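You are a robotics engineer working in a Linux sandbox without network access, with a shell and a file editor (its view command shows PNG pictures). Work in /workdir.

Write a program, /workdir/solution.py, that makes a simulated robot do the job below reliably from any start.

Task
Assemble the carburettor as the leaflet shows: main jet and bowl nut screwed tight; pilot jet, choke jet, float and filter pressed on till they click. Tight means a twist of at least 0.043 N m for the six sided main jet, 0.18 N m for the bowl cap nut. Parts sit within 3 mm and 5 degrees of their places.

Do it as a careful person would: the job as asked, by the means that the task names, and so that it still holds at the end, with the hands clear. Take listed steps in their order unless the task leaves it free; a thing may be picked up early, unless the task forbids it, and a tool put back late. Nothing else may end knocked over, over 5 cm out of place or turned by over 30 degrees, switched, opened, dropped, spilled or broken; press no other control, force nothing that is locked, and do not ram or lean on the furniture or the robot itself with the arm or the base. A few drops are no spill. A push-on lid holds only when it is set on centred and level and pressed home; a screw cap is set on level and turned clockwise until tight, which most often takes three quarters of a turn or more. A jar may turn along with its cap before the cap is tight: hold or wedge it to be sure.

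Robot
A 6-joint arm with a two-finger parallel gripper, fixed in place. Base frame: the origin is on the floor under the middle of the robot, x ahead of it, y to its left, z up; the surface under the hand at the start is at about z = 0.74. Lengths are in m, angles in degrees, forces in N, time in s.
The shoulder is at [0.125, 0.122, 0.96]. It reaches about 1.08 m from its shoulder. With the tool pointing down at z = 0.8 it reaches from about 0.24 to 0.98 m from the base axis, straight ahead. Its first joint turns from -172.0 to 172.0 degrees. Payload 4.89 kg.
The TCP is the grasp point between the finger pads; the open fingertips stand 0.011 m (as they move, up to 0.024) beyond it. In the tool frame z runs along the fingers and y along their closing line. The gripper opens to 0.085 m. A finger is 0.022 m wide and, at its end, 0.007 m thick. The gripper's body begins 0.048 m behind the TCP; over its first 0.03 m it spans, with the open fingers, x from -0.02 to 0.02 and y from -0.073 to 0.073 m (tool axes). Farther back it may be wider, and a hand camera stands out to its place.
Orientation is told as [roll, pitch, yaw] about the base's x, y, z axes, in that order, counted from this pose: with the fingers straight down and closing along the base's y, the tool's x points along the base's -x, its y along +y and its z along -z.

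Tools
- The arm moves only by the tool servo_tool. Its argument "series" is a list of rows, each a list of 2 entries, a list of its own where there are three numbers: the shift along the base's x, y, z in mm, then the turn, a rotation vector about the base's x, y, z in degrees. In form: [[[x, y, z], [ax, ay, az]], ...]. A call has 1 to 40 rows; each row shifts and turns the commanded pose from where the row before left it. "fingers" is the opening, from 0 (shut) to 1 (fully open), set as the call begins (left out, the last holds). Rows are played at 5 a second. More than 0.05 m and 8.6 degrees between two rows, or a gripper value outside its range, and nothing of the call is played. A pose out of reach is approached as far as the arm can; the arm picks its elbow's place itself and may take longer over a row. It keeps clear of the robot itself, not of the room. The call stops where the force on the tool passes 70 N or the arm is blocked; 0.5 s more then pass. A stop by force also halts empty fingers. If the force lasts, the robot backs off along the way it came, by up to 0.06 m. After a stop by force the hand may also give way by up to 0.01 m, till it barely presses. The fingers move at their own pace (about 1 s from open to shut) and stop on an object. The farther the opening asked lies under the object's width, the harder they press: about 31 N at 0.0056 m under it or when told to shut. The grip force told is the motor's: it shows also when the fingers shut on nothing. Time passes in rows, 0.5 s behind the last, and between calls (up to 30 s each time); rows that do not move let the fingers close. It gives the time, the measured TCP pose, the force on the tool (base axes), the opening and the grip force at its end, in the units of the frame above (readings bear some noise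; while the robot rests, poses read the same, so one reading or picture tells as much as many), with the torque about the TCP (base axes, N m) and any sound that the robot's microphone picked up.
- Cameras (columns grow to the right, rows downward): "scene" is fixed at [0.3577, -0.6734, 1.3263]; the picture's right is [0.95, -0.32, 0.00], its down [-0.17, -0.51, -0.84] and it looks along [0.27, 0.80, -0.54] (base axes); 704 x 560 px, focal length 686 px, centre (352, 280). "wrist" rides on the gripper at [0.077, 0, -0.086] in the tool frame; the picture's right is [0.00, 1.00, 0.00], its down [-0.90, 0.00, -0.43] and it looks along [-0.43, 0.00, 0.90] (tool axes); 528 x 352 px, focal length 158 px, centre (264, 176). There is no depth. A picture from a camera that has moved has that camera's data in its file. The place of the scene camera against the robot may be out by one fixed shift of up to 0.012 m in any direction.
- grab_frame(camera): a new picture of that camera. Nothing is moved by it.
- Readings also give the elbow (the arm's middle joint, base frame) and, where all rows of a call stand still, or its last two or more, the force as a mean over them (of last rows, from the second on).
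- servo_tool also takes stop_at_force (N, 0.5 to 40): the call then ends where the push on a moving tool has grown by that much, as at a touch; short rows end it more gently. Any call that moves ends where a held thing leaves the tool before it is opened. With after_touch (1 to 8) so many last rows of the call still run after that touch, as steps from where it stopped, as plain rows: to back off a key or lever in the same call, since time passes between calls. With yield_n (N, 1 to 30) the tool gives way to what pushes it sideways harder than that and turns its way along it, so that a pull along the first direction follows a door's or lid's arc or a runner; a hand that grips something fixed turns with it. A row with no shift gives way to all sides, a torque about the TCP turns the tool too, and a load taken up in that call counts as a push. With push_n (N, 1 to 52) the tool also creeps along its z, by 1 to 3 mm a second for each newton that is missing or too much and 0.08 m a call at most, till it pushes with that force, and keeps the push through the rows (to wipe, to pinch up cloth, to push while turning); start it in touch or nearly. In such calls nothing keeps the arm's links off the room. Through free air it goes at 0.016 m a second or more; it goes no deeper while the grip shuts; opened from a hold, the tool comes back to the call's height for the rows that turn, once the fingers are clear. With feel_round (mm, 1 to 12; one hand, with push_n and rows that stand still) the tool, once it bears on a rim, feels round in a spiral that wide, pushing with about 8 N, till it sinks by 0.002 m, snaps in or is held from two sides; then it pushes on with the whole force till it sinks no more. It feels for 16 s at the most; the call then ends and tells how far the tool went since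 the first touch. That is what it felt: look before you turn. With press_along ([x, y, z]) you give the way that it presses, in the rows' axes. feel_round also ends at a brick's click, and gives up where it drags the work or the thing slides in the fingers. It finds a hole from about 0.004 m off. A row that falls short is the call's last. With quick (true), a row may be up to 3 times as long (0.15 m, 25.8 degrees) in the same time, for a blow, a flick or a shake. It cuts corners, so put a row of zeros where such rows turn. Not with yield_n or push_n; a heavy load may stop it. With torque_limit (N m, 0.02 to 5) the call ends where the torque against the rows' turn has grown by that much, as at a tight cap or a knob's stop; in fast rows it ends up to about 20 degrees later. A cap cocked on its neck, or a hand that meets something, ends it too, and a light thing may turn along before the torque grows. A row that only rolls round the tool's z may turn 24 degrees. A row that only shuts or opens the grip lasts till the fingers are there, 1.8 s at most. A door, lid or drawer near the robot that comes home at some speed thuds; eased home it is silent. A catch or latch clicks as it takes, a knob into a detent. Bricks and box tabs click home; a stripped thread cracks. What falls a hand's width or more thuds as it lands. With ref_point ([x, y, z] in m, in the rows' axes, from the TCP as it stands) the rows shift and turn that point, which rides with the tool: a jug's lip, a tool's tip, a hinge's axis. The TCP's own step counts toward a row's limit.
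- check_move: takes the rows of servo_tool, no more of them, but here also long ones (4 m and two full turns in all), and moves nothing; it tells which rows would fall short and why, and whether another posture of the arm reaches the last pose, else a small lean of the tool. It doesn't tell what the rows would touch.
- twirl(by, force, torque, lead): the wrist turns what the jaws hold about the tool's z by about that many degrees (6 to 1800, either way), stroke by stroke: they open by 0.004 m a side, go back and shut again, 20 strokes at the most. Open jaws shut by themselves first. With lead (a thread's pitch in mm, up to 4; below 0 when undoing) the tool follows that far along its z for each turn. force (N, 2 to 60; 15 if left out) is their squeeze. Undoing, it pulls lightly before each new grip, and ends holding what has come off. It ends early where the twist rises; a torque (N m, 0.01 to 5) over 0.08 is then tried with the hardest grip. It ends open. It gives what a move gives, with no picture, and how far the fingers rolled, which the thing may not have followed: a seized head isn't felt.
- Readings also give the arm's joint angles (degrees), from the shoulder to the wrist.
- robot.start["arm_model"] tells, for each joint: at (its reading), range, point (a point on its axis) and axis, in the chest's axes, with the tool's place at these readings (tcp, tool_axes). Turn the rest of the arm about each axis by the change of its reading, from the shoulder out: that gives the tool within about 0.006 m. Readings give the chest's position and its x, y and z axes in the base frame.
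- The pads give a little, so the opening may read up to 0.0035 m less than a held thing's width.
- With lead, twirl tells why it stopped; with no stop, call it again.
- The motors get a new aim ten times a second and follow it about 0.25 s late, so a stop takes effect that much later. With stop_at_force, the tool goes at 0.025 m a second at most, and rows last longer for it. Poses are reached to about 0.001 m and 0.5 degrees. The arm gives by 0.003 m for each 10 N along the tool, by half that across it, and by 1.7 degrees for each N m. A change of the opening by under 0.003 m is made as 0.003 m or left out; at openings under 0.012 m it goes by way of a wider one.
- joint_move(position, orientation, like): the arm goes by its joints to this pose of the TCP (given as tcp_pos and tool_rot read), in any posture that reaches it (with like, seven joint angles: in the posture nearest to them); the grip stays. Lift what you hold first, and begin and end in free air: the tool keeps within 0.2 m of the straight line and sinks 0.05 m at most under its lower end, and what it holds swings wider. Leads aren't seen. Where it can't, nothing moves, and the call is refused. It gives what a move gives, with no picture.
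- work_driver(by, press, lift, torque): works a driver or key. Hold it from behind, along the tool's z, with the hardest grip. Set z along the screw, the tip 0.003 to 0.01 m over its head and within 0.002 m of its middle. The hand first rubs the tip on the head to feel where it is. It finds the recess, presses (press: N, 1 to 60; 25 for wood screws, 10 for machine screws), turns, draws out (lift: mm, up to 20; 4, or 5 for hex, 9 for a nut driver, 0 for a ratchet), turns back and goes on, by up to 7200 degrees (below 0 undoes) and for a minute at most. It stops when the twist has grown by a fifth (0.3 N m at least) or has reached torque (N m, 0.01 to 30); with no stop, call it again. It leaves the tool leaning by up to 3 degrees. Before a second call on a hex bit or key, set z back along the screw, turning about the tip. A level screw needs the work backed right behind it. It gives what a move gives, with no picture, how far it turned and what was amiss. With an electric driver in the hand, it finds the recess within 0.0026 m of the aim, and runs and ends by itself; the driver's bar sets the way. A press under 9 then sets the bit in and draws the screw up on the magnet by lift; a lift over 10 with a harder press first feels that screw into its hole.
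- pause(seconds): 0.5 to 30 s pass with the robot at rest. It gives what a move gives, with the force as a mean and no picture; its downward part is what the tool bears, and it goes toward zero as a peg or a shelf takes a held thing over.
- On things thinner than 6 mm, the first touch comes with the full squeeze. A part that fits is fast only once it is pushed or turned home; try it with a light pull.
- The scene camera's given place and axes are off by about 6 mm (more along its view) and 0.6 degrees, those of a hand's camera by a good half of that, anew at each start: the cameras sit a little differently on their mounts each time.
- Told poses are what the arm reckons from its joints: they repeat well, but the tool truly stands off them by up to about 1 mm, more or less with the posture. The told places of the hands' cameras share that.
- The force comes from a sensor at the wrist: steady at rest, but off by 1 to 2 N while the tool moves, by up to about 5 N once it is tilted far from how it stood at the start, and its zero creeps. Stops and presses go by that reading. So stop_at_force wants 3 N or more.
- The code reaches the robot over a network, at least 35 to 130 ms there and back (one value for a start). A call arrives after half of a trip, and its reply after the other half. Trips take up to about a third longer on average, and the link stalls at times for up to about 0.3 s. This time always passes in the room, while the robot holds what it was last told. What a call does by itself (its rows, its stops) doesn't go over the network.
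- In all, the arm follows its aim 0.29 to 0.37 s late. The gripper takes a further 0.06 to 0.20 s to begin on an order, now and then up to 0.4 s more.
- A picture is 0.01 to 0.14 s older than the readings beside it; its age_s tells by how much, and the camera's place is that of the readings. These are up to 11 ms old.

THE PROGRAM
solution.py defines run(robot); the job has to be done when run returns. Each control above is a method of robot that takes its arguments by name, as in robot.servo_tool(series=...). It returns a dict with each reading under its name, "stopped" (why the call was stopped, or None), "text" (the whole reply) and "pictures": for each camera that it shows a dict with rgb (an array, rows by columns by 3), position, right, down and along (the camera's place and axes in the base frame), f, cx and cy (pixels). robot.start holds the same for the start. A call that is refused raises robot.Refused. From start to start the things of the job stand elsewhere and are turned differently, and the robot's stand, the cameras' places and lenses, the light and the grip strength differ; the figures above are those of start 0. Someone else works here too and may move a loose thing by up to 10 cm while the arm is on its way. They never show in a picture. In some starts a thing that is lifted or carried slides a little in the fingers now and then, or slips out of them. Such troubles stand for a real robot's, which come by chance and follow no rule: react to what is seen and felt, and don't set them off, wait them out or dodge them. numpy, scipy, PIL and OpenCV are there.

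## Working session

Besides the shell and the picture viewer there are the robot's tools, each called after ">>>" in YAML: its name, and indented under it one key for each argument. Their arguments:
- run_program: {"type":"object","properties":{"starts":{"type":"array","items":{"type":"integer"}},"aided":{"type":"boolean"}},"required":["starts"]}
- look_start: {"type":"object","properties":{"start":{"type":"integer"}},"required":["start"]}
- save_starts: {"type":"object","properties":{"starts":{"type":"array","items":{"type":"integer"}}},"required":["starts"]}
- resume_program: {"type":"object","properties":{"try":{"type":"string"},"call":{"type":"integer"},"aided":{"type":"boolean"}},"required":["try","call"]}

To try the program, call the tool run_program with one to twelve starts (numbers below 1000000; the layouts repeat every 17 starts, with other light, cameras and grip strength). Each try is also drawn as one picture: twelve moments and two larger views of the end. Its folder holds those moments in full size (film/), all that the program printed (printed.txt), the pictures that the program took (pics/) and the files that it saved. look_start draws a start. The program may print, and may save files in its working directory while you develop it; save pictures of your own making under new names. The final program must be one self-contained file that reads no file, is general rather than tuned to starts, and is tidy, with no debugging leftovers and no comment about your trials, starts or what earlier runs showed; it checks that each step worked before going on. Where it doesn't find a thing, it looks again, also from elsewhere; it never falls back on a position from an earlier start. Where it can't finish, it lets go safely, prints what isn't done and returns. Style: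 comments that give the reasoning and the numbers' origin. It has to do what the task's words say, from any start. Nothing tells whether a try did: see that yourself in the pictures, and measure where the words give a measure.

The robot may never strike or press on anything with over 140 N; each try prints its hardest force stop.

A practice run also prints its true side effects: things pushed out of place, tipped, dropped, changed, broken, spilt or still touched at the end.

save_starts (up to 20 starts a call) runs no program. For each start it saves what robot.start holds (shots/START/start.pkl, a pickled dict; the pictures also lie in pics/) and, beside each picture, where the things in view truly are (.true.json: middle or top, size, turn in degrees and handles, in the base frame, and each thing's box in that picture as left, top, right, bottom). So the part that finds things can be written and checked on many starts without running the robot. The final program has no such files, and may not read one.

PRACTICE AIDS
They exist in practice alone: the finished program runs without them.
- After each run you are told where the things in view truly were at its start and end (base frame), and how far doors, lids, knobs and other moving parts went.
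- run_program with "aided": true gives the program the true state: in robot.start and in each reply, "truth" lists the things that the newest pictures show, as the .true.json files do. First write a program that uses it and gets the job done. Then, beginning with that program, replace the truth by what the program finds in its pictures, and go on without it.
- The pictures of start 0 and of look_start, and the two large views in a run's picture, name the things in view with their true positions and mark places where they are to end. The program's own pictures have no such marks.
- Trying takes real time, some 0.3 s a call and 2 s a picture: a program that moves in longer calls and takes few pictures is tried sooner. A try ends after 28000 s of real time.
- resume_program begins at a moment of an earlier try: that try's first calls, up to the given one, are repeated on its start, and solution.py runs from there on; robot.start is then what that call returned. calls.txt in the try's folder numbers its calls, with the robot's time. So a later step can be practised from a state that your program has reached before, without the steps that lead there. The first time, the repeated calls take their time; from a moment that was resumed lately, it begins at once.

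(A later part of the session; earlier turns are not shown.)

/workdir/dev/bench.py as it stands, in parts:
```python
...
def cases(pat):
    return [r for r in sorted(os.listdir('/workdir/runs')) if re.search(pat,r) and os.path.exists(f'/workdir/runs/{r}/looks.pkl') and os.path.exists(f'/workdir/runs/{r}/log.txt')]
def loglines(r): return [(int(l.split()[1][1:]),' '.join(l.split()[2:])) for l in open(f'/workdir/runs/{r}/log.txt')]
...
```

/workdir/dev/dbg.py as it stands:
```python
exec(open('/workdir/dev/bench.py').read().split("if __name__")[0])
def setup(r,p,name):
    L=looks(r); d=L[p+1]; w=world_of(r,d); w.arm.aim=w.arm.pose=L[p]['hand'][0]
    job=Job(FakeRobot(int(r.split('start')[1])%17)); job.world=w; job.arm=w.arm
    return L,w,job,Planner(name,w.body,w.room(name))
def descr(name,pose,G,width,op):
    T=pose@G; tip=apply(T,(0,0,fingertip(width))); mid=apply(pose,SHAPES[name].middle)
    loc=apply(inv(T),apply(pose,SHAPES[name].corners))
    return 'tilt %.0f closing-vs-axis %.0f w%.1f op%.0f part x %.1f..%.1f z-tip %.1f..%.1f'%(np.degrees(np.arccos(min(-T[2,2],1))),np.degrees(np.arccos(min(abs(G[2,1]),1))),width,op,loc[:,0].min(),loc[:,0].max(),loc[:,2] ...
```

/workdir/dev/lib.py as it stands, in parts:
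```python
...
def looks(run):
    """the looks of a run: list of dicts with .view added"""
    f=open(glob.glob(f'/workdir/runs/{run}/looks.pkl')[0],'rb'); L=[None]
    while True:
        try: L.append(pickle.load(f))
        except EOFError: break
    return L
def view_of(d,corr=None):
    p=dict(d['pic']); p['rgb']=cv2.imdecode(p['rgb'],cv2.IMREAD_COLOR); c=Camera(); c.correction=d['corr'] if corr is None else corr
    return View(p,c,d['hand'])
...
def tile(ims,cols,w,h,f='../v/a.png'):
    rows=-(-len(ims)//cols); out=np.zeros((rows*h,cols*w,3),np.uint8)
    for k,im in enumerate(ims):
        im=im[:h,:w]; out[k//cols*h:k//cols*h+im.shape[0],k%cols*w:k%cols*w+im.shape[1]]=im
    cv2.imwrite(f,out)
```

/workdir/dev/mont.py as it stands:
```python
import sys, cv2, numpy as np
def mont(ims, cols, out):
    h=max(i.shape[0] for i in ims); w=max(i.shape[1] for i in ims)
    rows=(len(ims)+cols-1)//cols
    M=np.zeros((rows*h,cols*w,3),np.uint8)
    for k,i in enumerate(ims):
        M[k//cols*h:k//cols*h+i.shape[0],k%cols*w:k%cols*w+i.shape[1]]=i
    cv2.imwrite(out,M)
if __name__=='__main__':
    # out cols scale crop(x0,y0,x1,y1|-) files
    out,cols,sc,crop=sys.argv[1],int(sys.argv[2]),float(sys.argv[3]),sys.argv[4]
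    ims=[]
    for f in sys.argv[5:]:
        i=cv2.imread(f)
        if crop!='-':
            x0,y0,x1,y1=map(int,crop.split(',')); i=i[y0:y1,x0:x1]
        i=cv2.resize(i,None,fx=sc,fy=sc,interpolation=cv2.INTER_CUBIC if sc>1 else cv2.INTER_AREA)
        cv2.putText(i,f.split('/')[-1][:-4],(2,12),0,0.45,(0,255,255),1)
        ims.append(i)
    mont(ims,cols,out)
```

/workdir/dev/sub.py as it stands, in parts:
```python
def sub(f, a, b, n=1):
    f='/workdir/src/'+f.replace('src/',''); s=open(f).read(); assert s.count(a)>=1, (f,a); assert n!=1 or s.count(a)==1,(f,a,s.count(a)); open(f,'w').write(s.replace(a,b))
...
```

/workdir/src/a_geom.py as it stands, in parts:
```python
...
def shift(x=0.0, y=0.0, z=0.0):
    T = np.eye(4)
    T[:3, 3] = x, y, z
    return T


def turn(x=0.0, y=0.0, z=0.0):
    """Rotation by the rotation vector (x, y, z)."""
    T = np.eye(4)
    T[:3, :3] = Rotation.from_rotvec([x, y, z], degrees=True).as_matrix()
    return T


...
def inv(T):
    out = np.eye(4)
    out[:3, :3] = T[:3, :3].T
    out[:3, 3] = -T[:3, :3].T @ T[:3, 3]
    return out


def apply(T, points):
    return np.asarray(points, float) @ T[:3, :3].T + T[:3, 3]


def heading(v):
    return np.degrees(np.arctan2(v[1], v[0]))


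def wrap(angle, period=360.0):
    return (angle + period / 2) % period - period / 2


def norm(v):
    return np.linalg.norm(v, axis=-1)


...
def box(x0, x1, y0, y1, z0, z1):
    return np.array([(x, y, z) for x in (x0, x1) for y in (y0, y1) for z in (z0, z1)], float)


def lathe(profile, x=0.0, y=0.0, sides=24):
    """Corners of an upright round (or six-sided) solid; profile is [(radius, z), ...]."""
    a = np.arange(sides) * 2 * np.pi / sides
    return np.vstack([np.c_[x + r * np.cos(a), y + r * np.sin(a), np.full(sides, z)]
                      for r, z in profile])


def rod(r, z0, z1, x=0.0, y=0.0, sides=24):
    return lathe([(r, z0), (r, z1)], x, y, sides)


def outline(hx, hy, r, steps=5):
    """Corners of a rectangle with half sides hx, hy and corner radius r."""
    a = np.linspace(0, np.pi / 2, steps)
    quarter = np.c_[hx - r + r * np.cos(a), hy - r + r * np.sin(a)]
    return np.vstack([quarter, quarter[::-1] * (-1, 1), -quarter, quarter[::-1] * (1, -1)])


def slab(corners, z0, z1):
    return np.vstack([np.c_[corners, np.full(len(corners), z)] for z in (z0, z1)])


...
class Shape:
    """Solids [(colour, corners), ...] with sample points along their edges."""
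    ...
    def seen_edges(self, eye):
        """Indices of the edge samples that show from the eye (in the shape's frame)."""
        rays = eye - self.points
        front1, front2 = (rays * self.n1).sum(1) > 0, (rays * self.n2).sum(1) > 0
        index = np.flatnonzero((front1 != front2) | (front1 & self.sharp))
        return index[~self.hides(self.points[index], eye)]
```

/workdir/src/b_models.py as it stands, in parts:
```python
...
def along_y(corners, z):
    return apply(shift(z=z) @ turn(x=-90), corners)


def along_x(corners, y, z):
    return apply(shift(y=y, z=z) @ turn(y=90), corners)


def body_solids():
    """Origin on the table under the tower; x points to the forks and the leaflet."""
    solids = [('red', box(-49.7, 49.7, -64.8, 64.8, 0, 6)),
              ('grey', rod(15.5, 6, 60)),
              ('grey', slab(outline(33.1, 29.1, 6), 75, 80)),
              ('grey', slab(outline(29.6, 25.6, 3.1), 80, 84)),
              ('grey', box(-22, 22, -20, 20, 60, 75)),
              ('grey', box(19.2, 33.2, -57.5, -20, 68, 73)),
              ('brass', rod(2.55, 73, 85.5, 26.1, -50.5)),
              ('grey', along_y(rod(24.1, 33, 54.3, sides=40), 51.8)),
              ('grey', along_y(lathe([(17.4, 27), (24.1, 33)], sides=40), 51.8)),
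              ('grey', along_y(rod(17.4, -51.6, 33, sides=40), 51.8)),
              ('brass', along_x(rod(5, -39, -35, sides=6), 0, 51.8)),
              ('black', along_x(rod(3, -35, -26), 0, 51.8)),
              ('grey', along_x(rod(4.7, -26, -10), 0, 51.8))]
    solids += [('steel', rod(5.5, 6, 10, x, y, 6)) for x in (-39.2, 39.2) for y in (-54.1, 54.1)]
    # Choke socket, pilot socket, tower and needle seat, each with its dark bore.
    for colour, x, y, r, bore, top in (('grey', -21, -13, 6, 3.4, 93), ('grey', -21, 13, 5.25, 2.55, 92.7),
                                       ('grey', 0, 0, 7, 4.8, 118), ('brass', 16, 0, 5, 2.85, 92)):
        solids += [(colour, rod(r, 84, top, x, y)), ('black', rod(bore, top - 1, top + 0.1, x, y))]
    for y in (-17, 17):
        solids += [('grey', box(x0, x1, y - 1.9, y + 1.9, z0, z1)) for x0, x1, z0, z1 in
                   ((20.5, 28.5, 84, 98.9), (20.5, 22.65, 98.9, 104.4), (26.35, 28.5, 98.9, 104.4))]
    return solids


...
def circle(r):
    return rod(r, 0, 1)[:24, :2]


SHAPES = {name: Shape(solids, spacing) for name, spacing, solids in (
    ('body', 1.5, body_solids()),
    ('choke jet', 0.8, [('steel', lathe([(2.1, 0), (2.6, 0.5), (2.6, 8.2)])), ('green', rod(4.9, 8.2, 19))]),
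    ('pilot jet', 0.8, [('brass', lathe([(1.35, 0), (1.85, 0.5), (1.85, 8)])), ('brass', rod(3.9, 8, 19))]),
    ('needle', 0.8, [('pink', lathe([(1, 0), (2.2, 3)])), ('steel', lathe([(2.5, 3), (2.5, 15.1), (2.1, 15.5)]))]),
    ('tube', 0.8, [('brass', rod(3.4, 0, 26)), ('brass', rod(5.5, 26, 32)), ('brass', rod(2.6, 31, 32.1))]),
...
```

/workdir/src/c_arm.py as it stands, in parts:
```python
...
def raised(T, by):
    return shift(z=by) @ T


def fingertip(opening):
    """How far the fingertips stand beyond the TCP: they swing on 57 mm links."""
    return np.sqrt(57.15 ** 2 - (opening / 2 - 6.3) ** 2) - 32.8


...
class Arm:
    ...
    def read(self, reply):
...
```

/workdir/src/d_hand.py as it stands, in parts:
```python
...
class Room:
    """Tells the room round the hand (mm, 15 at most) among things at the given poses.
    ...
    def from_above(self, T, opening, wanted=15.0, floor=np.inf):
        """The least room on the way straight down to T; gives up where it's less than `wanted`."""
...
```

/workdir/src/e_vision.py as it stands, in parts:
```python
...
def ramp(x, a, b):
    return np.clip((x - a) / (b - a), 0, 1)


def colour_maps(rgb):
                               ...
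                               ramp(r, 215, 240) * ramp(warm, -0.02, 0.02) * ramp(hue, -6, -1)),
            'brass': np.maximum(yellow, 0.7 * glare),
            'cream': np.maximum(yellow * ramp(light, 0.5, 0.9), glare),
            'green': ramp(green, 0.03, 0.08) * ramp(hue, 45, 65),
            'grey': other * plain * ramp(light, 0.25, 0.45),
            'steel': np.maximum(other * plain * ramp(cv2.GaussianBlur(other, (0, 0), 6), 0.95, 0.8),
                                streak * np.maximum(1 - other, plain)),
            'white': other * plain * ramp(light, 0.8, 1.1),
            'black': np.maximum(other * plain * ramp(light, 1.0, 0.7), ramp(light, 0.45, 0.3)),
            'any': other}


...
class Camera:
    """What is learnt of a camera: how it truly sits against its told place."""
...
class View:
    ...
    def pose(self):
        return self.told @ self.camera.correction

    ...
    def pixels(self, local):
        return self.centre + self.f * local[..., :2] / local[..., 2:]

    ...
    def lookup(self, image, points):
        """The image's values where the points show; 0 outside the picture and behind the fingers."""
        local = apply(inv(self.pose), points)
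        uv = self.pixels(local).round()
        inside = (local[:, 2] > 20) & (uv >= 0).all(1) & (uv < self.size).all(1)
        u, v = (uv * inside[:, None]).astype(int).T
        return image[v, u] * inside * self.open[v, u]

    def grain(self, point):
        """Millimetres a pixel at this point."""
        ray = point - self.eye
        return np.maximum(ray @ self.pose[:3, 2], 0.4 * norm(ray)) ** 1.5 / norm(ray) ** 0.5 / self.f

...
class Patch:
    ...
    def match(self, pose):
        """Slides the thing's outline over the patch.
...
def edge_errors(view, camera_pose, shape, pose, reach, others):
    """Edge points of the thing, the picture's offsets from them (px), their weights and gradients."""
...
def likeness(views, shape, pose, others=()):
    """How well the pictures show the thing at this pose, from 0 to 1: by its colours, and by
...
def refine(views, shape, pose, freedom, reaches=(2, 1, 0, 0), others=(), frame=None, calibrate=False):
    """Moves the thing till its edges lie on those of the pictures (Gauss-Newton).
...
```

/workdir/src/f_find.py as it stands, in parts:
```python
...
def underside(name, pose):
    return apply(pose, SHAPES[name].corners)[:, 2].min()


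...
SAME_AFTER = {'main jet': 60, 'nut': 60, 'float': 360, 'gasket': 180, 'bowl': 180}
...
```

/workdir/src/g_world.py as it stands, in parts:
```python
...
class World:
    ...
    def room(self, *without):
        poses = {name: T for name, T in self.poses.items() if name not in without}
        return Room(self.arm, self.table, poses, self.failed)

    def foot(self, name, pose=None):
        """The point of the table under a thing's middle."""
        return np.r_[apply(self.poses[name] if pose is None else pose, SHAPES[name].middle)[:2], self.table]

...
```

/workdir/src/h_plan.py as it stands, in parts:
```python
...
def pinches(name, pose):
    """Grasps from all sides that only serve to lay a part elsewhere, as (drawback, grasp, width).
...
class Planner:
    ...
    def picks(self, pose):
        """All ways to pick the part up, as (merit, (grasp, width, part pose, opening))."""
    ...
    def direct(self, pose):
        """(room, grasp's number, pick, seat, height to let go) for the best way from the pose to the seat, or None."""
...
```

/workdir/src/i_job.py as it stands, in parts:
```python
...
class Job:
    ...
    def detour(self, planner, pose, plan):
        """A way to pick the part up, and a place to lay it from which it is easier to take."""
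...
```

```bash
cd /workdir/dev && sed -n 15,29p lib.py && cat > t50.py <<'E'
exec(open('/workdir/dev/dbg.py').read())
L=looks('052_start115'); ims=[]
for p in (37,44,3,6):
    d=L[p]; v=view_of(d); B=d['poses']['body']; im=v.rgb[:,:,::-1].copy(); S=4
    im=cv2.resize(im,None,fx=S,fy=S,interpolation=cv2.INTER_CUBIC)
    sh=SHAPES['body']; idx=sh.seen_edges(apply(inv(B),v.eye)); uv=v.pixels(apply(inv(v.pose)@B,sh.points[idx]))
    for u in (uv+.5)*S: cv2.circle(im,tuple(u.astype(int)),1,(0,255,0),-1)
    c=((v.pixels(apply(inv(v.pose)@B,(-35,0,45)))+.5)*S).astype(int); im=cv2.copyMakeBorder(im,300,300,300,300,0)
    ims.append(im[c[1]:c[1]+600,c[0]:c[0]+600])
tile(ims,2,600,600)
E
python3 t50.py
```

```text
def overlay(v,items,S=4,pad=10,size=None,whole=False):
    U=[]
    for sh,T in items:
        idx=sh.seen_edges(apply(inv(T),v.eye)); q=apply(inv(v.pose)@T,sh.points[idx]); U.append(v.pixels(q[q[:,2]>20]))
    uv=np.vstack(U)
    if len(uv)==0: return np.zeros((10,10,3),np.uint8)
    lo=np.clip(uv.min(0)-pad,0,None).astype(int); hi=np.minimum(uv.max(0)+pad,v.size).astype(int)
    if whole: lo=np.zeros(2,int); hi=v.size
    if (hi-lo).min()<2: return np.zeros((10,10,3),np.uint8)
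    if size: S=size/max(hi-lo)
    im=cv2.resize(v.rgb[lo[1]:hi[1],lo[0]:hi[0],::-1],None,fx=S,fy=S,interpolation=cv2.INTER_CUBIC)
    for p in (uv-lo+0.5)*S-0.5:
        if np.abs(p).max()<1e4: cv2.circle(im,tuple(int(x) for x in np.round(p)),0,(0,255,0),-1)
    return im
PAL={'red':(0,0,255),'orange':(0,140,255),'wood':(30,70,110),'brass':(0,255,255),'green':(0,255,0),'grey':(150,150,150),'black':(120,0,120),'bench':(120,60,0)}
```

View /workdir/v/a.png

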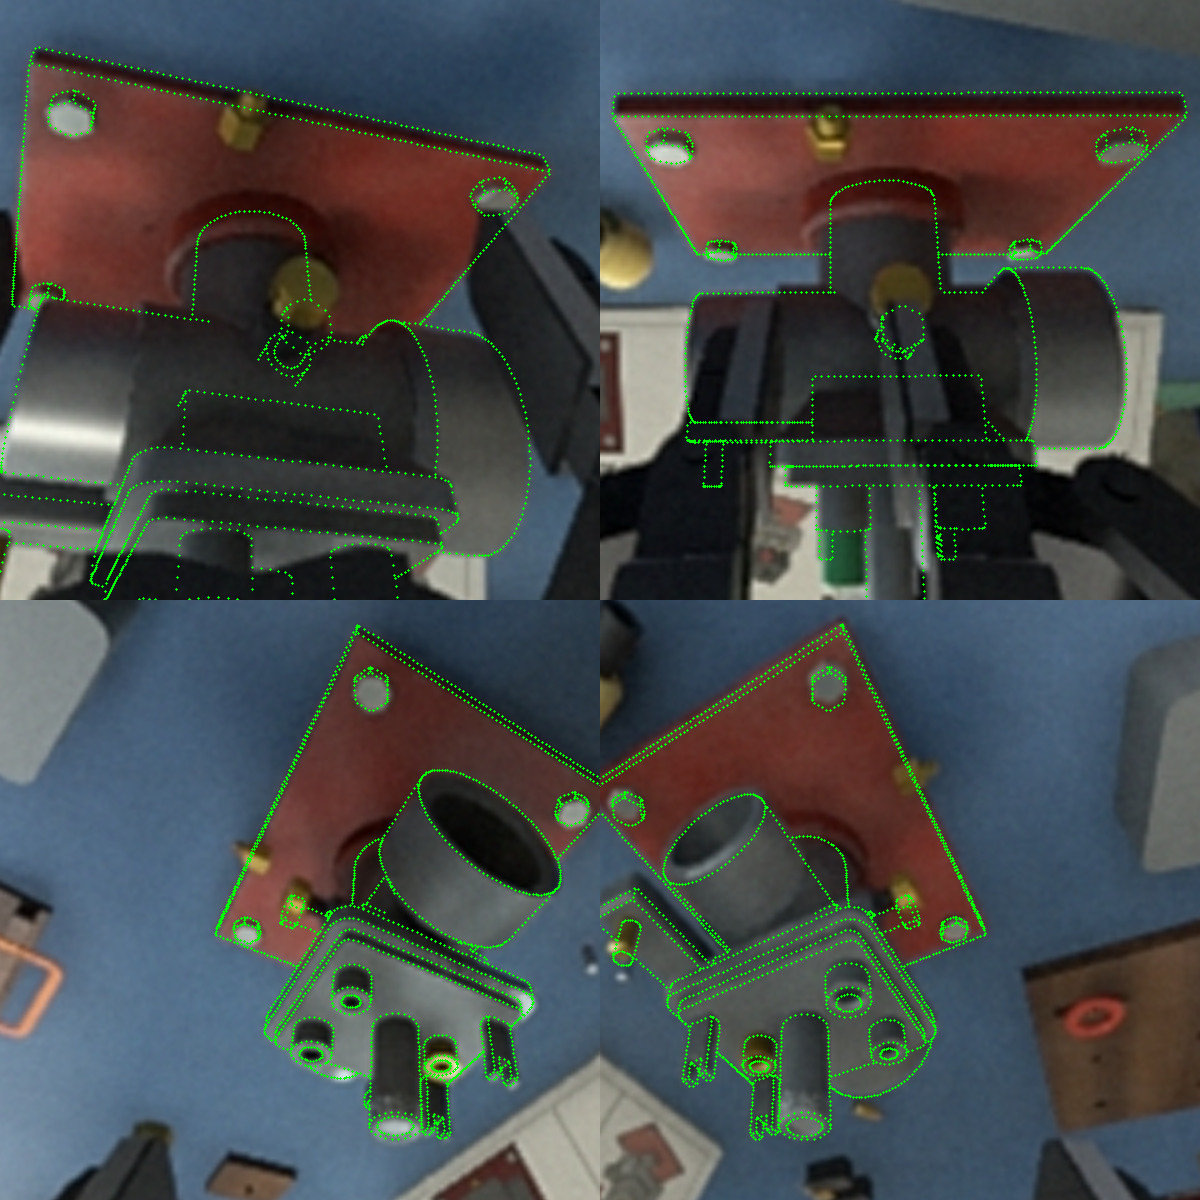

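```bash
cd /workdir/dev && cat > t51.py <<'E'
exec(open('/workdir/dev/dbg.py').read())
import sys
def solids(K):
    return [('red', box(-49.7, 49.7, -64.8, 64.8, 0, 6)),
              ('red', rod(K['cr'], 6, K['cz'], sides=32)),
              ('grey', rod(K['pr'], 6, 50)),
              ('grey', slab(outline(33.1, 29.1, 6), 75, 80)),
              ('grey', box(-K['bx'], K['bx'], -K['by'], K['by'], K['bz'], 75)),
              ('grey', box(19.2, 33.2, -57.5, -20, 68, 73)),
              ('grey', along_y(rod(24.1, 33, 54.3, sides=40), 51.8)),
              ('grey', along_y(lathe([(17.4, 27), (24.1, 33)], sides=40), 51.8)),
              ('grey', along_y(rod(17.4, -51.6, 33, sides=40), 51.8)),
              ('brass', along_x(rod(K['kr'], K['k0'], K['k1']), K['ky'], K['kz'])),
              ('black', along_x(rod(3, K['k1'], -10), K['ky'], K['kz']))]
K=dict(cr=24,cz=10,pr=19,bx=22,by=22,bz=34,kr=5.5,k0=-41,k1=-36,ky=0,kz=46)
for a in sys.argv[1:]: K[a.split('=')[0]]=float(a.split('=')[1])
sh=Shape(solids(K),1.5); ims=[]
# views that see the low body obliquely
C=[]
for r in ('052_start115','052_start120','052_start113','052_start117'):
    for p,d in enumerate(looks(r)):
        if p<16: continue
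        B=d['poses']['body']; P=d['pic']; eye=apply(inv(B),np.array(P['position'])*1000)
        if eye[2]<175 and norm(eye[:2])>85 and norm(eye[:2])<200:
            v=view_of(d)
            if v.lookup(v.open,apply(B,[(-38,0,45),(0,0,10),(0,0,60)])).all(): C.append((r,p,eye,v,B))
pick=[]
for c in sorted(C,key=lambda c:norm(c[2]-(0,0,40))):
    if all(abs(wrap(heading(c[2])-heading(q[2])))>22 for q in pick): pick.append(c)
for r,p,eye,v,B in pick[:9]:
    print(r,p,eye.round()); S=400/130*v.grain(apply(B,(0,0,40))); im=cv2.resize((255*(v.rgb[:,:,::-1]/255.)**.6).astype(np.uint8),None,fx=S,fy=S,interpolation=cv2.INTER_CUBIC)
    idx=sh.seen_edges(apply(inv(B),v.eye)); uv=v.pixels(apply(inv(v.pose)@B,sh.points[idx]))
    for u in (uv+.5)*S: cv2.circle(im,tuple(u.astype(int)),0,(0,255,0),-1)
    c=((v.pixels(apply(inv(v.pose)@B,(0,0,35)))+.5)*S).astype(int); im=cv2.copyMakeBorder(im,200,200,200,200,0)
    ims.append(im[c[1]:c[1]+400,c[0]:c[0]+400])
tile(ims,3,400,400)
E
python3 t51.py
```

```text
052_start113 32 [-76.  45. 151.]
052_start117 78 [ 91.  28. 153.]
052_start117 77 [ 62. -92. 146.]
052_start120 57 [-120.    4.  152.]
052_start117 57 [ -39. -112.  155.]
052_start115 16 [-28. 136. 140.]
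052_start115 47 [-118.  -56.  172.]
052_start120 49 [123. -76. 160.]
052_start113 65 [-114.  156.  154.]
```

View /workdir/v/a.png

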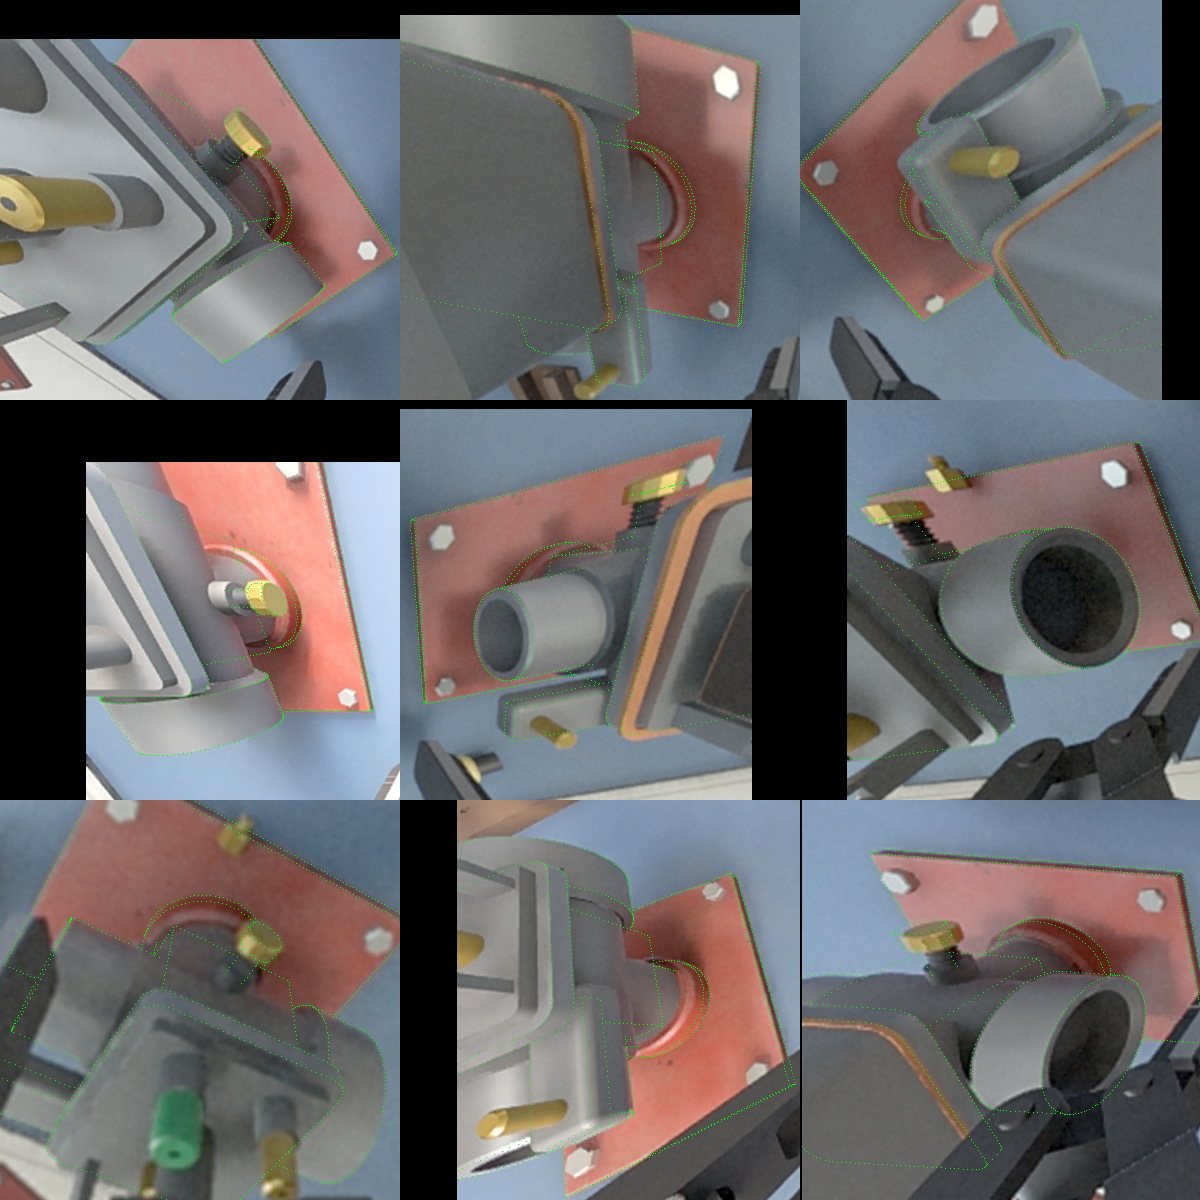

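```bash
cd /workdir/dev && cat > t52.py <<'E'
exec(open('/workdir/dev/dbg.py').read())
V=[]
for r in ('052_start115','052_start120','052_start113','052_start117','052_start112','052_start118'):
    for p,d in enumerate(looks(r)):
        if p<16: continue
        B=d['poses']['body']; P=d['pic']; eye=apply(inv(B),np.array(P['position'])*1000)
        if eye[2]<185 and norm(eye[:2])>75 and norm(eye[:2])<170:
            v=view_of(d)
            if v.lookup(v.open,apply(B,[(-38,0,45),(0,0,10),(0,0,60)])).all():
                v.told=inv(B)@v.pose; v.camera=Camera(); V.append(v)
print(len(V))
top=[(Shape([('grey', slab(outline(33.1, 29.1, 6), 75, 112)),('grey', along_y(rod(24.1, 33, 54.3, sides=40), 51.8)),('grey', box(19.2, 33.2, -57.5, -20, 68, 73))]),np.eye(4))]
barrel=[(Shape([('grey',along_y(rod(20, -30, 30, sides=40), 51.8)),('grey',along_y(rod(17.4, -51.6, 30, sides=40), 51.8))]),np.eye(4))]
def share(sh,T,o):
    a=b=0
    for v in V:
        f=edge_errors(v,v.pose,sh,T,0,o)
        if f is not None: a+=f[3].sum(); b+=f[5].sum()
    return a/max(b,1)
for r,h in ((6,4),(6.5,4),(7,4),(7.5,4),(7,5),(7,3)):
    sh=Shape([('brass',along_x(rod(r,0,h),0,0))],.8); T=refine(V,sh,shift(-40,0,47),(3,3,3,0,0,0),(5,3,2,1,0,0),top+barrel); print('knob',r,h,T[:3,3].round(1),round(share(sh,T,top+barrel),3))
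for r in (20,21,22,23,24):
    print('collar',r,[round(share(Shape([('red',rod(r,6,z,sides=32))]),np.eye(4),top+barrel+[(Shape([('grey',rod(17,6,50))]),np.eye(4))]),2) for z in (8,9,10,11,12,14)])
print('post',[(r,round(share(Shape([('grey',rod(r,11,40,sides=32))]),np.eye(4),top+barrel),2)) for r in (15,16,17,18,19,20)])
print('barrel',[(r,round(share(Shape([('grey',along_y(rod(r,-26,30,sides=40),51.8))]),np.eye(4),top),2)) for r in (17.4,19,20,21,22,23)])
print('barrel end',[(y,round(share(Shape([('grey',along_y(rod(20,y,30,sides=40),51.8))]),np.eye(4),top),2)) for y in range(-36,-22,2)])
E
python3 t52.py
```

```text
43
knob 6 4 [-39.7   0.1  45. ] 0.241
knob 6.5 4 [-39.3   0.1  44.5] 0.358
knob 7 4 [-39.    0.2  44.3] 0.361
knob 7.5 4 [-39.1   0.4  44.4] 0.262
knob 7 5 [-39.3   0.3  43.8] 0.379
knob 7 3 [-39.2   0.2  44.8] 0.287
collar 20 [np.float64(0.12), np.float64(0.13), np.float64(0.15), np.float64(0.15), np.float64(0.15), np.float64(0.15)]
collar 21 [np.float64(0.09), np.float64(0.11), np.float64(0.12), np.float64(0.15), np.float64(0.16), np.float64(0.13)]
collar 22 [np.float64(0.08), np.float64(0.09), np.float64(0.1), np.float64(0.12), np.float64(0.15), np.float64(0.17)]
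collar 23 [np.float64(0.13), np.float64(0.13), np.float64(0.13), np.float64(0.14), np.float64(0.15), np.float64(0.23)]
collar 24 [np.float64(0.26), np.float64(0.24), np.float64(0.23), np.float64(0.23), np.float64(0.23), np.float64(0.25)]
post [(15, np.float64(0.13)), (16, np.float64(0.15)), (17, np.float64(0.15)), (18, np.float64(0.17)), (19, np.float64(0.19)), (20, np.float64(0.17))]
barrel [(17.4, np.float64(0.05)), (19, np.float64(0.11)), (20, np.float64(0.16)), (21, np.float64(0.11)), (22, np.float64(0.1)), (23, np.float64(0.07))]
barrel end [(-36, np.float64(0.15)), (-34, np.float64(0.15)), (-32, np.float64(0.15)), (-30, np.float64(0.22)), (-28, np.float64(0.18)), (-26, np.float64(0.16)), (-24, np.float64(0.16))]
```

```bash
cd /workdir && cat dev/sub.py && python3 - <<'E'
exec(open('dev/sub.py').read())
sub('src/b_models.py',"""              ('grey', rod(15.5, 6, 60)),
""","""              ('red', rod(24, 6, 12, sides=32)),
              ('grey', rod(19, 12, 50, sides=32)),
""")
sub('src/b_models.py',"""              ('grey', along_y(rod(17.4, -51.6, 33, sides=40), 51.8)),
              ('brass', along_x(rod(5, -39, -35, sides=6), 0, 51.8)),
              ('black', along_x(rod(3, -35, -26), 0, 51.8)),
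              ('grey', along_x(rod(4.7, -26, -10), 0, 51.8))]""","""              ('grey', along_y(rod(20, -30, 30, sides=40), 51.8)),
              ('grey', along_y(rod(17.4, -51.6, -30, sides=40), 51.8)),
              ('brass', along_x(rod(7, -39.3, -34.6), 0, 44)),
              ('black', along_x(rod(3.5, -34.6, -26), 0, 44)),
              ('grey', along_x(rod(4.7, -26, -10), 0, 44))]""")
E
grep -n "'red'" src/*.py | cut -c1-170; cat > dev/t53.py <<'E'
exec(open('/workdir/dev/dbg.py').read())
L,w,job,pl=setup('052_start115',37,'main jet'); pose=w.poses['main jet']
t0=time.time(); print(pl.direct(pose))
P=sorted(pl.picks(pose),key=lambda p:-p[0]); print(len(P),time.time()-t0)
for m,(G,width,Pp,op) in P[:6]: print(round(m,2),descr('main jet',Pp,G,width,op),round(w.room('main jet').from_above(Pp@G,(width,op),-1,underside('main jet',pose)),2))
d=job.detour(pl,pose,None); print(d and descr('main jet',d[0][2],d[0][0],d[0][1],d[0][3]),time.time()-t0)
E
cd dev && python3 t53.py
```

```text
def sub(f, a, b, n=1):
    f='/workdir/src/'+f.replace('src/',''); s=open(f).read(); assert s.count(a)>=1, (f,a); assert n!=1 or s.count(a)==1,(f,a,s.count(a)); open(f,'w').write(s.replace(a,b))
def cut(f, a, b, new):
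    """replaces from the start of a up to (not including) b"""
    f='/workdir/src/'+f.replace('src/',''); s=open(f).read(); assert s.count(a)==1,(f,a,s.count(a)); i=s.index(a); j=s.index(b,i+1) if b else len(s); open(f,'w').write(s[:i]+new+s[j:])
src/b_models.py:21:    solids = [('red', box(-49.7, 49.7, -64.8, 64.8, 0, 6)),
src/b_models.py:22:              ('red', rod(24, 6, 12, sides=32)),
src/b_models.py:75:    ('washer', 1.0, [('red', c) for c in ring(circle(12.1), circle(7.35), 0, 2)]),
src/e_vision.py:43:            'red': ramp(warm, 0.02, 0.1) * ramp(hue, -11, -16),
src/e_vision.py:148:            if own != colour and own in ('red', 'wood') and np.ptp(corners, axis=0)[:2].min() > 30:
src/e_vision.py:152:            elif own != 'wood' or colour not in ('red', 'orange'):
src/f_find.py:38:BLOTS = {'body': ('red', 55, 6), 'jet block': ('wood', 55, 10), 'ribbed board': ('wood', 30, 10),
src/f_find.py:42:         'gasket': ('orange', 45, 15), 'bowl': ('grey', 32, 20), 'washer': ('red', 14, 18), 'nut': ('brass', 13, 12)}
src/f_find.py:130:            if colour in ('red', 'wood') and beyond < margin:Traceback (most recent call last):
  File "/workdir/dev/t53.py", line 2, in <module>
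    L,w,job,pl=setup('052_start115',37,'main jet'); pose=w.poses['main jet']
                                                         ~~~~~~~^^^^^^^^^^^^
KeyError: 'main jet'
```

```bash
cd /workdir && sed -i "s/('red', rod(24, 6, 12, sides=32))/('grey', rod(24, 6, 12, sides=32))/" src/b_models.py && grep -n "'any'" src/*.py dev/*.py | cut -c1-100; sed -i "s/setup('052_start115',37,/setup('052_start115',43,/" dev/t53.py; cd dev && python3 t53.py
```

```text
src/e_vision.py:58:            'any': other}
None
9 27.823550701141357
0.31 tilt 45 closing-vs-axis 45 w14.0 op20 part x 0.5..13.3 z-tip -8.2..4.6 2.08
0.31 tilt 45 closing-vs-axis 45 w14.0 op20 part x -13.3..-0.5 z-tip -8.2..4.6 2.08
-0.3 tilt 45 closing-vs-axis 30 w14.5 op19 part x -12.1..0.1 z-tip -7.0..5.3 1.56
-1.24 tilt 45 closing-vs-axis 30 w14.5 op21 part x -13.4..-1.1 z-tip -8.2..4.0 0.48
-1.24 tilt 45 closing-vs-axis 30 w14.5 op21 part x 1.1..13.4 z-tip -8.2..4.0 0.48
-1.47 tilt 45 closing-vs-axis 60 w12.9 op23 part x -15.2..-1.7 z-tip -10.1..3.4 0.08
tilt 45 closing-vs-axis 45 w14.0 op20 part x 0.5..13.3 z-tip -8.2..4.6 57.33463931083679
```

```bash
cd /workdir && sed -i "/'any': other}/d" src/e_vision.py && python3 - <<'E'
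exec(open('dev/sub.py').read())
sub('src/e_vision.py',"ramp(light, 0.45, 0.3)),\n","ramp(light, 0.45, 0.3))}\n")
E
cat > dev/t54.py <<'E'
exec(open('/workdir/dev/dbg.py').read())
n='main jet'; L,w,job,pl=setup('052_start115',43,n); pose=w.poses[n]; fl=underside(n,pose)
print({k:apply(inv(w.body),w.foot(k))[:2].round().tolist() for k in w.poses})
for dr,G,width in pinches(n,pose):
    T=pose@G
    if abs(G[2,1])>.3 or -T[2,2]<.85: continue
    op=(width,width+6); B=inv(w.body)@T
    r={k:round(min(Room(w.arm,w.table,{k:P})(raised(T,h),op,floor=fl) for h in (0,8,20,40,70)),1) for k,P in w.poses.items() if k!=n}
    k=min(r,key=r.get)
    print('%.1f'%dr,'tip',apply(B,(0,0,fingertip(width))).round(1),'z',B[:3,2].round(1),'cam',B[:2,0].round(1),'w%.1f'%width,k,r[k],'at0 %.1f'%w.room(n)(T,op,floor=fl))
E
cd dev && python3 t54.py | head -60
```

```text
{'body': [-0.0, 0.0], 'leaflet': [245.0, -52.0], 'other leaflet': [236.0, -682.0], 'fuse block': [-22.0, -450.0], 'jet block': [-99.0, 175.0], 'bowl': [-143.0, 23.0], 'peg block': [39.0, -270.0], 'gasket': [-138.0, -129.0], 'ribbed board': [-138.0, -129.0], 'float': [111.0, 231.0], 'filter': [26.0, -91.0], 'washer': [-77.0, 127.0], 'nut': [-34.0, -244.0], 'choke jet': [-21.0, -13.0], 'pilot jet': [-21.0, 13.0], 'needle': [16.0, 0.0], 'tube': [-0.0, 0.0], 'main jet': [-51.0, -16.0]}
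0.7 tip [-61.3 -15.6   6.3] z [-0.  0. -1.] cam [-1. -0.] w10.3 body -4.7 at0 -4.7
0.6 tip [-57.9 -15.6   6.3] z [-0.  0. -1.] cam [-1. -0.] w10.3 tube -6.9 at0 -6.9
0.4 tip [-54.5 -15.6   6.3] z [-0.  0. -1.] cam [-1. -0.] w10.3 tube -8.9 at0 -8.9
0.3 tip [-51.1 -15.6   6.3] z [-0.  0. -1.] cam [-1. -0.] w10.3 tube -10.6 at0 -10.6
0.3 tip [-47.8 -15.6   6.3] z [-0.  0. -1.] cam [-1. -0.] w10.3 tube -11.4 at0 -11.4
0.4 tip [-44.4 -15.6   6.3] z [-0.  0. -1.] cam [-1. -0.] w10.3 tube -11.4 at0 -11.4
0.8 tip [-41.  -15.6   6.3] z [-0.  0. -1.] cam [-1. -0.] w10.3 body -13.7 at0 -13.7
0.7 tip [-45.4 -15.6  10.9] z [ 0.4  0.  -0.9] cam [-0.9 -0. ] w10.3 body -2.5 at0 5.6
0.6 tip [-43.3 -15.6  10.9] z [ 0.4  0.  -0.9] cam [-0.9 -0. ] w10.3 body -4.0 at0 3.7
0.7 tip [-41.2 -15.6  10.9] z [ 0.4  0.  -0.9] cam [-0.9 -0. ] w10.3 body -4.5 at0 1.8
0.9 tip [-39.1 -15.6  10.9] z [ 0.4  0.  -0.9] cam [-0.9 -0. ] w10.3 body -4.8 at0 -0.1
1.1 tip [-37.  -15.6  10.9] z [ 0.4  0.  -0.9] cam [-0.9 -0. ] w10.3 body -4.9 at0 -1.7
1.2 tip [-34.9 -15.6  10.9] z [ 0.4  0.  -0.9] cam [-0.9 -0. ] w10.3 body -6.4 at0 -3.3
0.7 tip [-61.1 -15.6  10.9] z [-0.4 -0.  -0.9] cam [-0.9 -0. ] w10.3 tube -33.2 at0 -33.2
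0.6 tip [-59.  -15.6  10.9] z [-0.4 -0.  -0.9] cam [-0.9 -0. ] w10.3 tube -32.6 at0 -32.6
0.7 tip [-56.9 -15.6  10.9] z [-0.4 -0.  -0.9] cam [-0.9 -0. ] w10.3 tube -32.3 at0 -32.3
0.9 tip [-54.8 -15.6  10.9] z [-0.4 -0.  -0.9] cam [-0.9 -0. ] w10.3 tube -31.8 at0 -31.8
0.7 tip [-54.4 -17.1   6.3] z [-0.  0. -1.] cam [-1.  -0.3] w12.0 tube -8.0 at0 -8.0
0.6 tip [-51.  -16.2   6.3] z [-0.  0. -1.] cam [-1.  -0.3] w12.0 tube -11.6 at0 -11.6
0.6 tip [-47.5 -15.3   6.3] z [-0.  0. -1.] cam [-1.  -0.3] w12.0 tube -13.2 at0 -13.2
0.8 tip [-44.1 -14.3   6.3] z [-0.  0. -1.] cam [-1.  -0.3] w12.0 body -13.7 at0 -13.7
0.7 tip [-44.3 -16.8   6.3] z [-0.  0. -1.] cam [ 1.  -0.3] w12.0 body -99.0 at0 -99.0
0.6 tip [-47.7 -15.9   6.3] z [-0.  0. -1.] cam [ 1.  -0.3] w12.0 body -99.0 at0 -99.0
0.6 tip [-51.  -15.    6.3] z [-0.  0. -1.] cam [ 1.  -0.3] w12.0 body -99.0 at0 -99.0
0.7 tip [-54.3 -14.1   6.3] z [-0.  0. -1.] cam [ 1.  -0.3] w12.0 body -99.0 at0 -99.0
0.8 tip [-41.  -15.6   6.3] z [-0.  0. -1.] cam [1. 0.] w10.3 body -99.0 at0 -99.0
0.4 tip [-44.4 -15.6   6.3] z [-0.  0. -1.] cam [1. 0.] w10.3 body -99.0 at0 -99.0
0.3 tip [-47.8 -15.6   6.3] z [-0.  0. -1.] cam [1. 0.] w10.3 body -99.0 at0 -99.0
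0.3 tip [-51.1 -15.6   6.3] z [-0.  0. -1.] cam [1. 0.] w10.3 body -99.0 at0 -99.0
0.4 tip [-54.5 -15.6   6.3] z [-0.  0. -1.] cam [1. 0.] w10.3 body -99.0 at0 -99.0
0.6 tip [-57.9 -15.6   6.3] z [-0.  0. -1.] cam [1. 0.] w10.3 body -99.0 at0 -99.0
0.7 tip [-61.3 -15.6   6.3] z [-0.  0. -1.] cam [1. 0.] w10.3 body -99.0 at0 -99.0
0.9 tip [-54.8 -15.6  10.9] z [-0.4 -0.  -0.9] cam [0.9 0. ] w10.3 body -99.0 at0 -99.0
0.7 tip [-56.9 -15.6  10.9] z [-0.4 -0.  -0.9] cam [0.9 0. ] w10.3 body -99.0 at0 -99.0
0.6 tip [-59.  -15.6  10.9] z [-0.4 -0.  -0.9] cam [0.9 0. ] w10.3 body -99.0 at0 -99.0
0.7 tip [-61.1 -15.6  10.9] z [-0.4 -0.  -0.9] cam [0.9 0. ] w10.3 body -99.0 at0 -99.0
1.2 tip [-34.9 -15.6  10.9] z [ 0.4  0.  -0.9] cam [0.9 0. ] w10.3 body -99.0 at0 -99.0
1.1 tip [-37.  -15.6  10.9] z [ 0.4  0.  -0.9] cam [0.9 0. ] w10.3 body -99.0 at0 -99.0
0.9 tip [-39.1 -15.6  10.9] z [ 0.4  0.  -0.9] cam [0.9 0. ] w10.3 body -99.0 at0 -99.0
0.7 tip [-41.2 -15.6  10.9] z [ 0.4  0.  -0.9] cam [0.9 0. ] w10.3 body -99.0 at0 -99.0
0.6 tip [-43.3 -15.6  10.9] z [ 0.4  0.  -0.9] cam [0.9 0. ] w10.3 body -99.0 at0 -99.0
0.7 tip [-45.4 -15.6  10.9] z [ 0.4  0.  -0.9] cam [0.9 0. ] w10.3 body -99.0 at0 -99.0
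0.7 tip [-44.3 -14.4   6.3] z [-0.  0. -1.] cam [1.  0.3] w12.0 body -13.6 at0 -13.6
0.6 tip [-47.7 -15.3   6.3] z [-0.  0. -1.] cam [1.  0.3] w12.0 body -10.1 at0 -10.1
0.6 tip [-51.  -16.2   6.3] z [-0.  0. -1.] cam [1.  0.3] w12.0 body -6.7 at0 -6.7
0.7 tip [-54.3 -17.1   6.3] z [-0.  0. -1.] cam [1.  0.3] w12.0 body -3.3 at0 -3.3
0.7 tip [-54.4 -14.1   6.3] z [-0.  0. -1.] cam [-1.   0.3] w12.0 body -11.1 at0 -11.1
0.6 tip [-51.  -15.    6.3] z [-0.  0. -1.] cam [-1.   0.3] w12.0 body -13.7 at0 -13.7
0.6 tip [-47.5 -15.9   6.3] z [-0.  0. -1.] cam [-1.   0.3] w12.0 body -14.6 at0 -14.6
0.8 tip [-44.1 -16.8   6.3] z [-0.  0. -1.] cam [-1.   0.3] w12.0 body -17.7 at0 -17.7
```

```bash
cd /workdir/dev && cat > t55.py <<'E'
exec(open('/workdir/dev/dbg.py').read())
def one(r):
    out=[]; L=None
    for p,l in loglines(r):
        m=re.match(r'inspect (gasket|bowl|washer)',l)
        if not m: continue
        L=L or looks(r); n=m.group(1); d=L[p]; 
        if n not in d['poses']: continue
        seat=d['poses'][n]; V=[view_of(L[p-1]),view_of(d)]; o=oth(d,n); sh=SHAPES[n]; t=tru(d,n)
        P=[refine(V,sh,raised(seat,z),(2,2,2,4,4,3*(n in SAME_AFTER)),(3,2,1,0),o) for z in (0,2.5,5)]
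        s,T=max(((likeness(V,sh,T,o) or 0,T) for T in P),key=lambda f:f[0])
        off=norm(apply(T,sh.corners)-apply(seat,sh.corners)).max()
        def home(S):
            return max(likeness(V,sh,U,o) or 0 for U in (S,refine(V,sh,S,(.1,.1,.03,.03,.03,.1),(1,0),o)))
        fake=[home(seat@turn(x=4)@shift(y=1.5,z=-2)),home(seat@turn(y=-4)@shift(x=1.5,z=-2)),home(seat@shift(1.5,1.5,-4))]
        out.append((n,r[1:3]+'_'+r[9:],s,off,s-home(seat),min(s-f for f in fake),t and t['tilt']))
    return out
from multiprocessing import Pool
with Pool(2) as P: R=sum(P.map(one,cases('^0(47|48|52)')),[])
for n in ('gasket','bowl','washer'):
    X=[x for x in R if x[0]==n]; print(n,len(X))
    print(' gain',np.sort([x[4] for x in X]).round(2)); print(' fake',np.sort([x[5] for x in X]).round(2))
    print([(x[1],round(x[2],2),round(x[3],1),round(x[4],2),x[6]) for x in X if x[3]>1.8])
E
time python3 t55.py | sed 's/np.float64//g'
```

```text
gasket 24
 gain [-0.04 -0.01 -0.01 -0.01 -0.01 -0.01 -0.01 -0.01 -0.01 -0.   -0.   -0.    0.    0.01  0.02  0.03  0.03  0.04  0.05  0.05  0.06  0.07  0.07  0.1 ]
 fake [0.02 0.02 0.02 0.05 0.06 0.06 0.08 0.08 0.08 0.08 0.08 0.08 0.08 0.09 0.09 0.1  0.1  0.1  0.11 0.12 0.13 0.14 0.15 0.17]
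[('47_7', (0.45), (4.1), (0.1), 4), ('52_113', (0.38), (2.6), (-0.01), 0), ('52_120', (0.44), (2.8), (-0.0), 0)]
bowl 22
 gain [0.   0.01 0.01 0.02 0.02 0.03 0.03 0.03 0.03 0.04 0.05 0.05 0.06 0.06 0.06 0.08 0.08 0.09 0.09 0.1  0.1  0.13]
 fake [0.07 0.09 0.1  0.11 0.12 0.13 0.13 0.13 0.14 0.14 0.14 0.15 0.16 0.16 0.16 0.17 0.18 0.18 0.19 0.2  0.2  0.2 ]
[('48_101', (0.58), (2.0), (0.03), 0), ('52_117', (0.53), (2.2), (0.0), 0)]
washer 22
 gain [0.   0.01 0.01 0.01 0.02 0.02 0.03 0.03 0.03 0.04 0.04 0.05 0.05 0.05 0.05 0.06 0.06 0.09 0.1  0.12 0.13 0.21]
 fake [0.09 0.12 0.13 0.13 0.13 0.15 0.15 0.15 0.16 0.17 0.17 0.18 0.19 0.2  0.2  0.2  0.21 0.21 0.21 0.22 0.24 0.24]
[]
real	1m16.391s
user	2m28.990s
sys	0m0.913s
```

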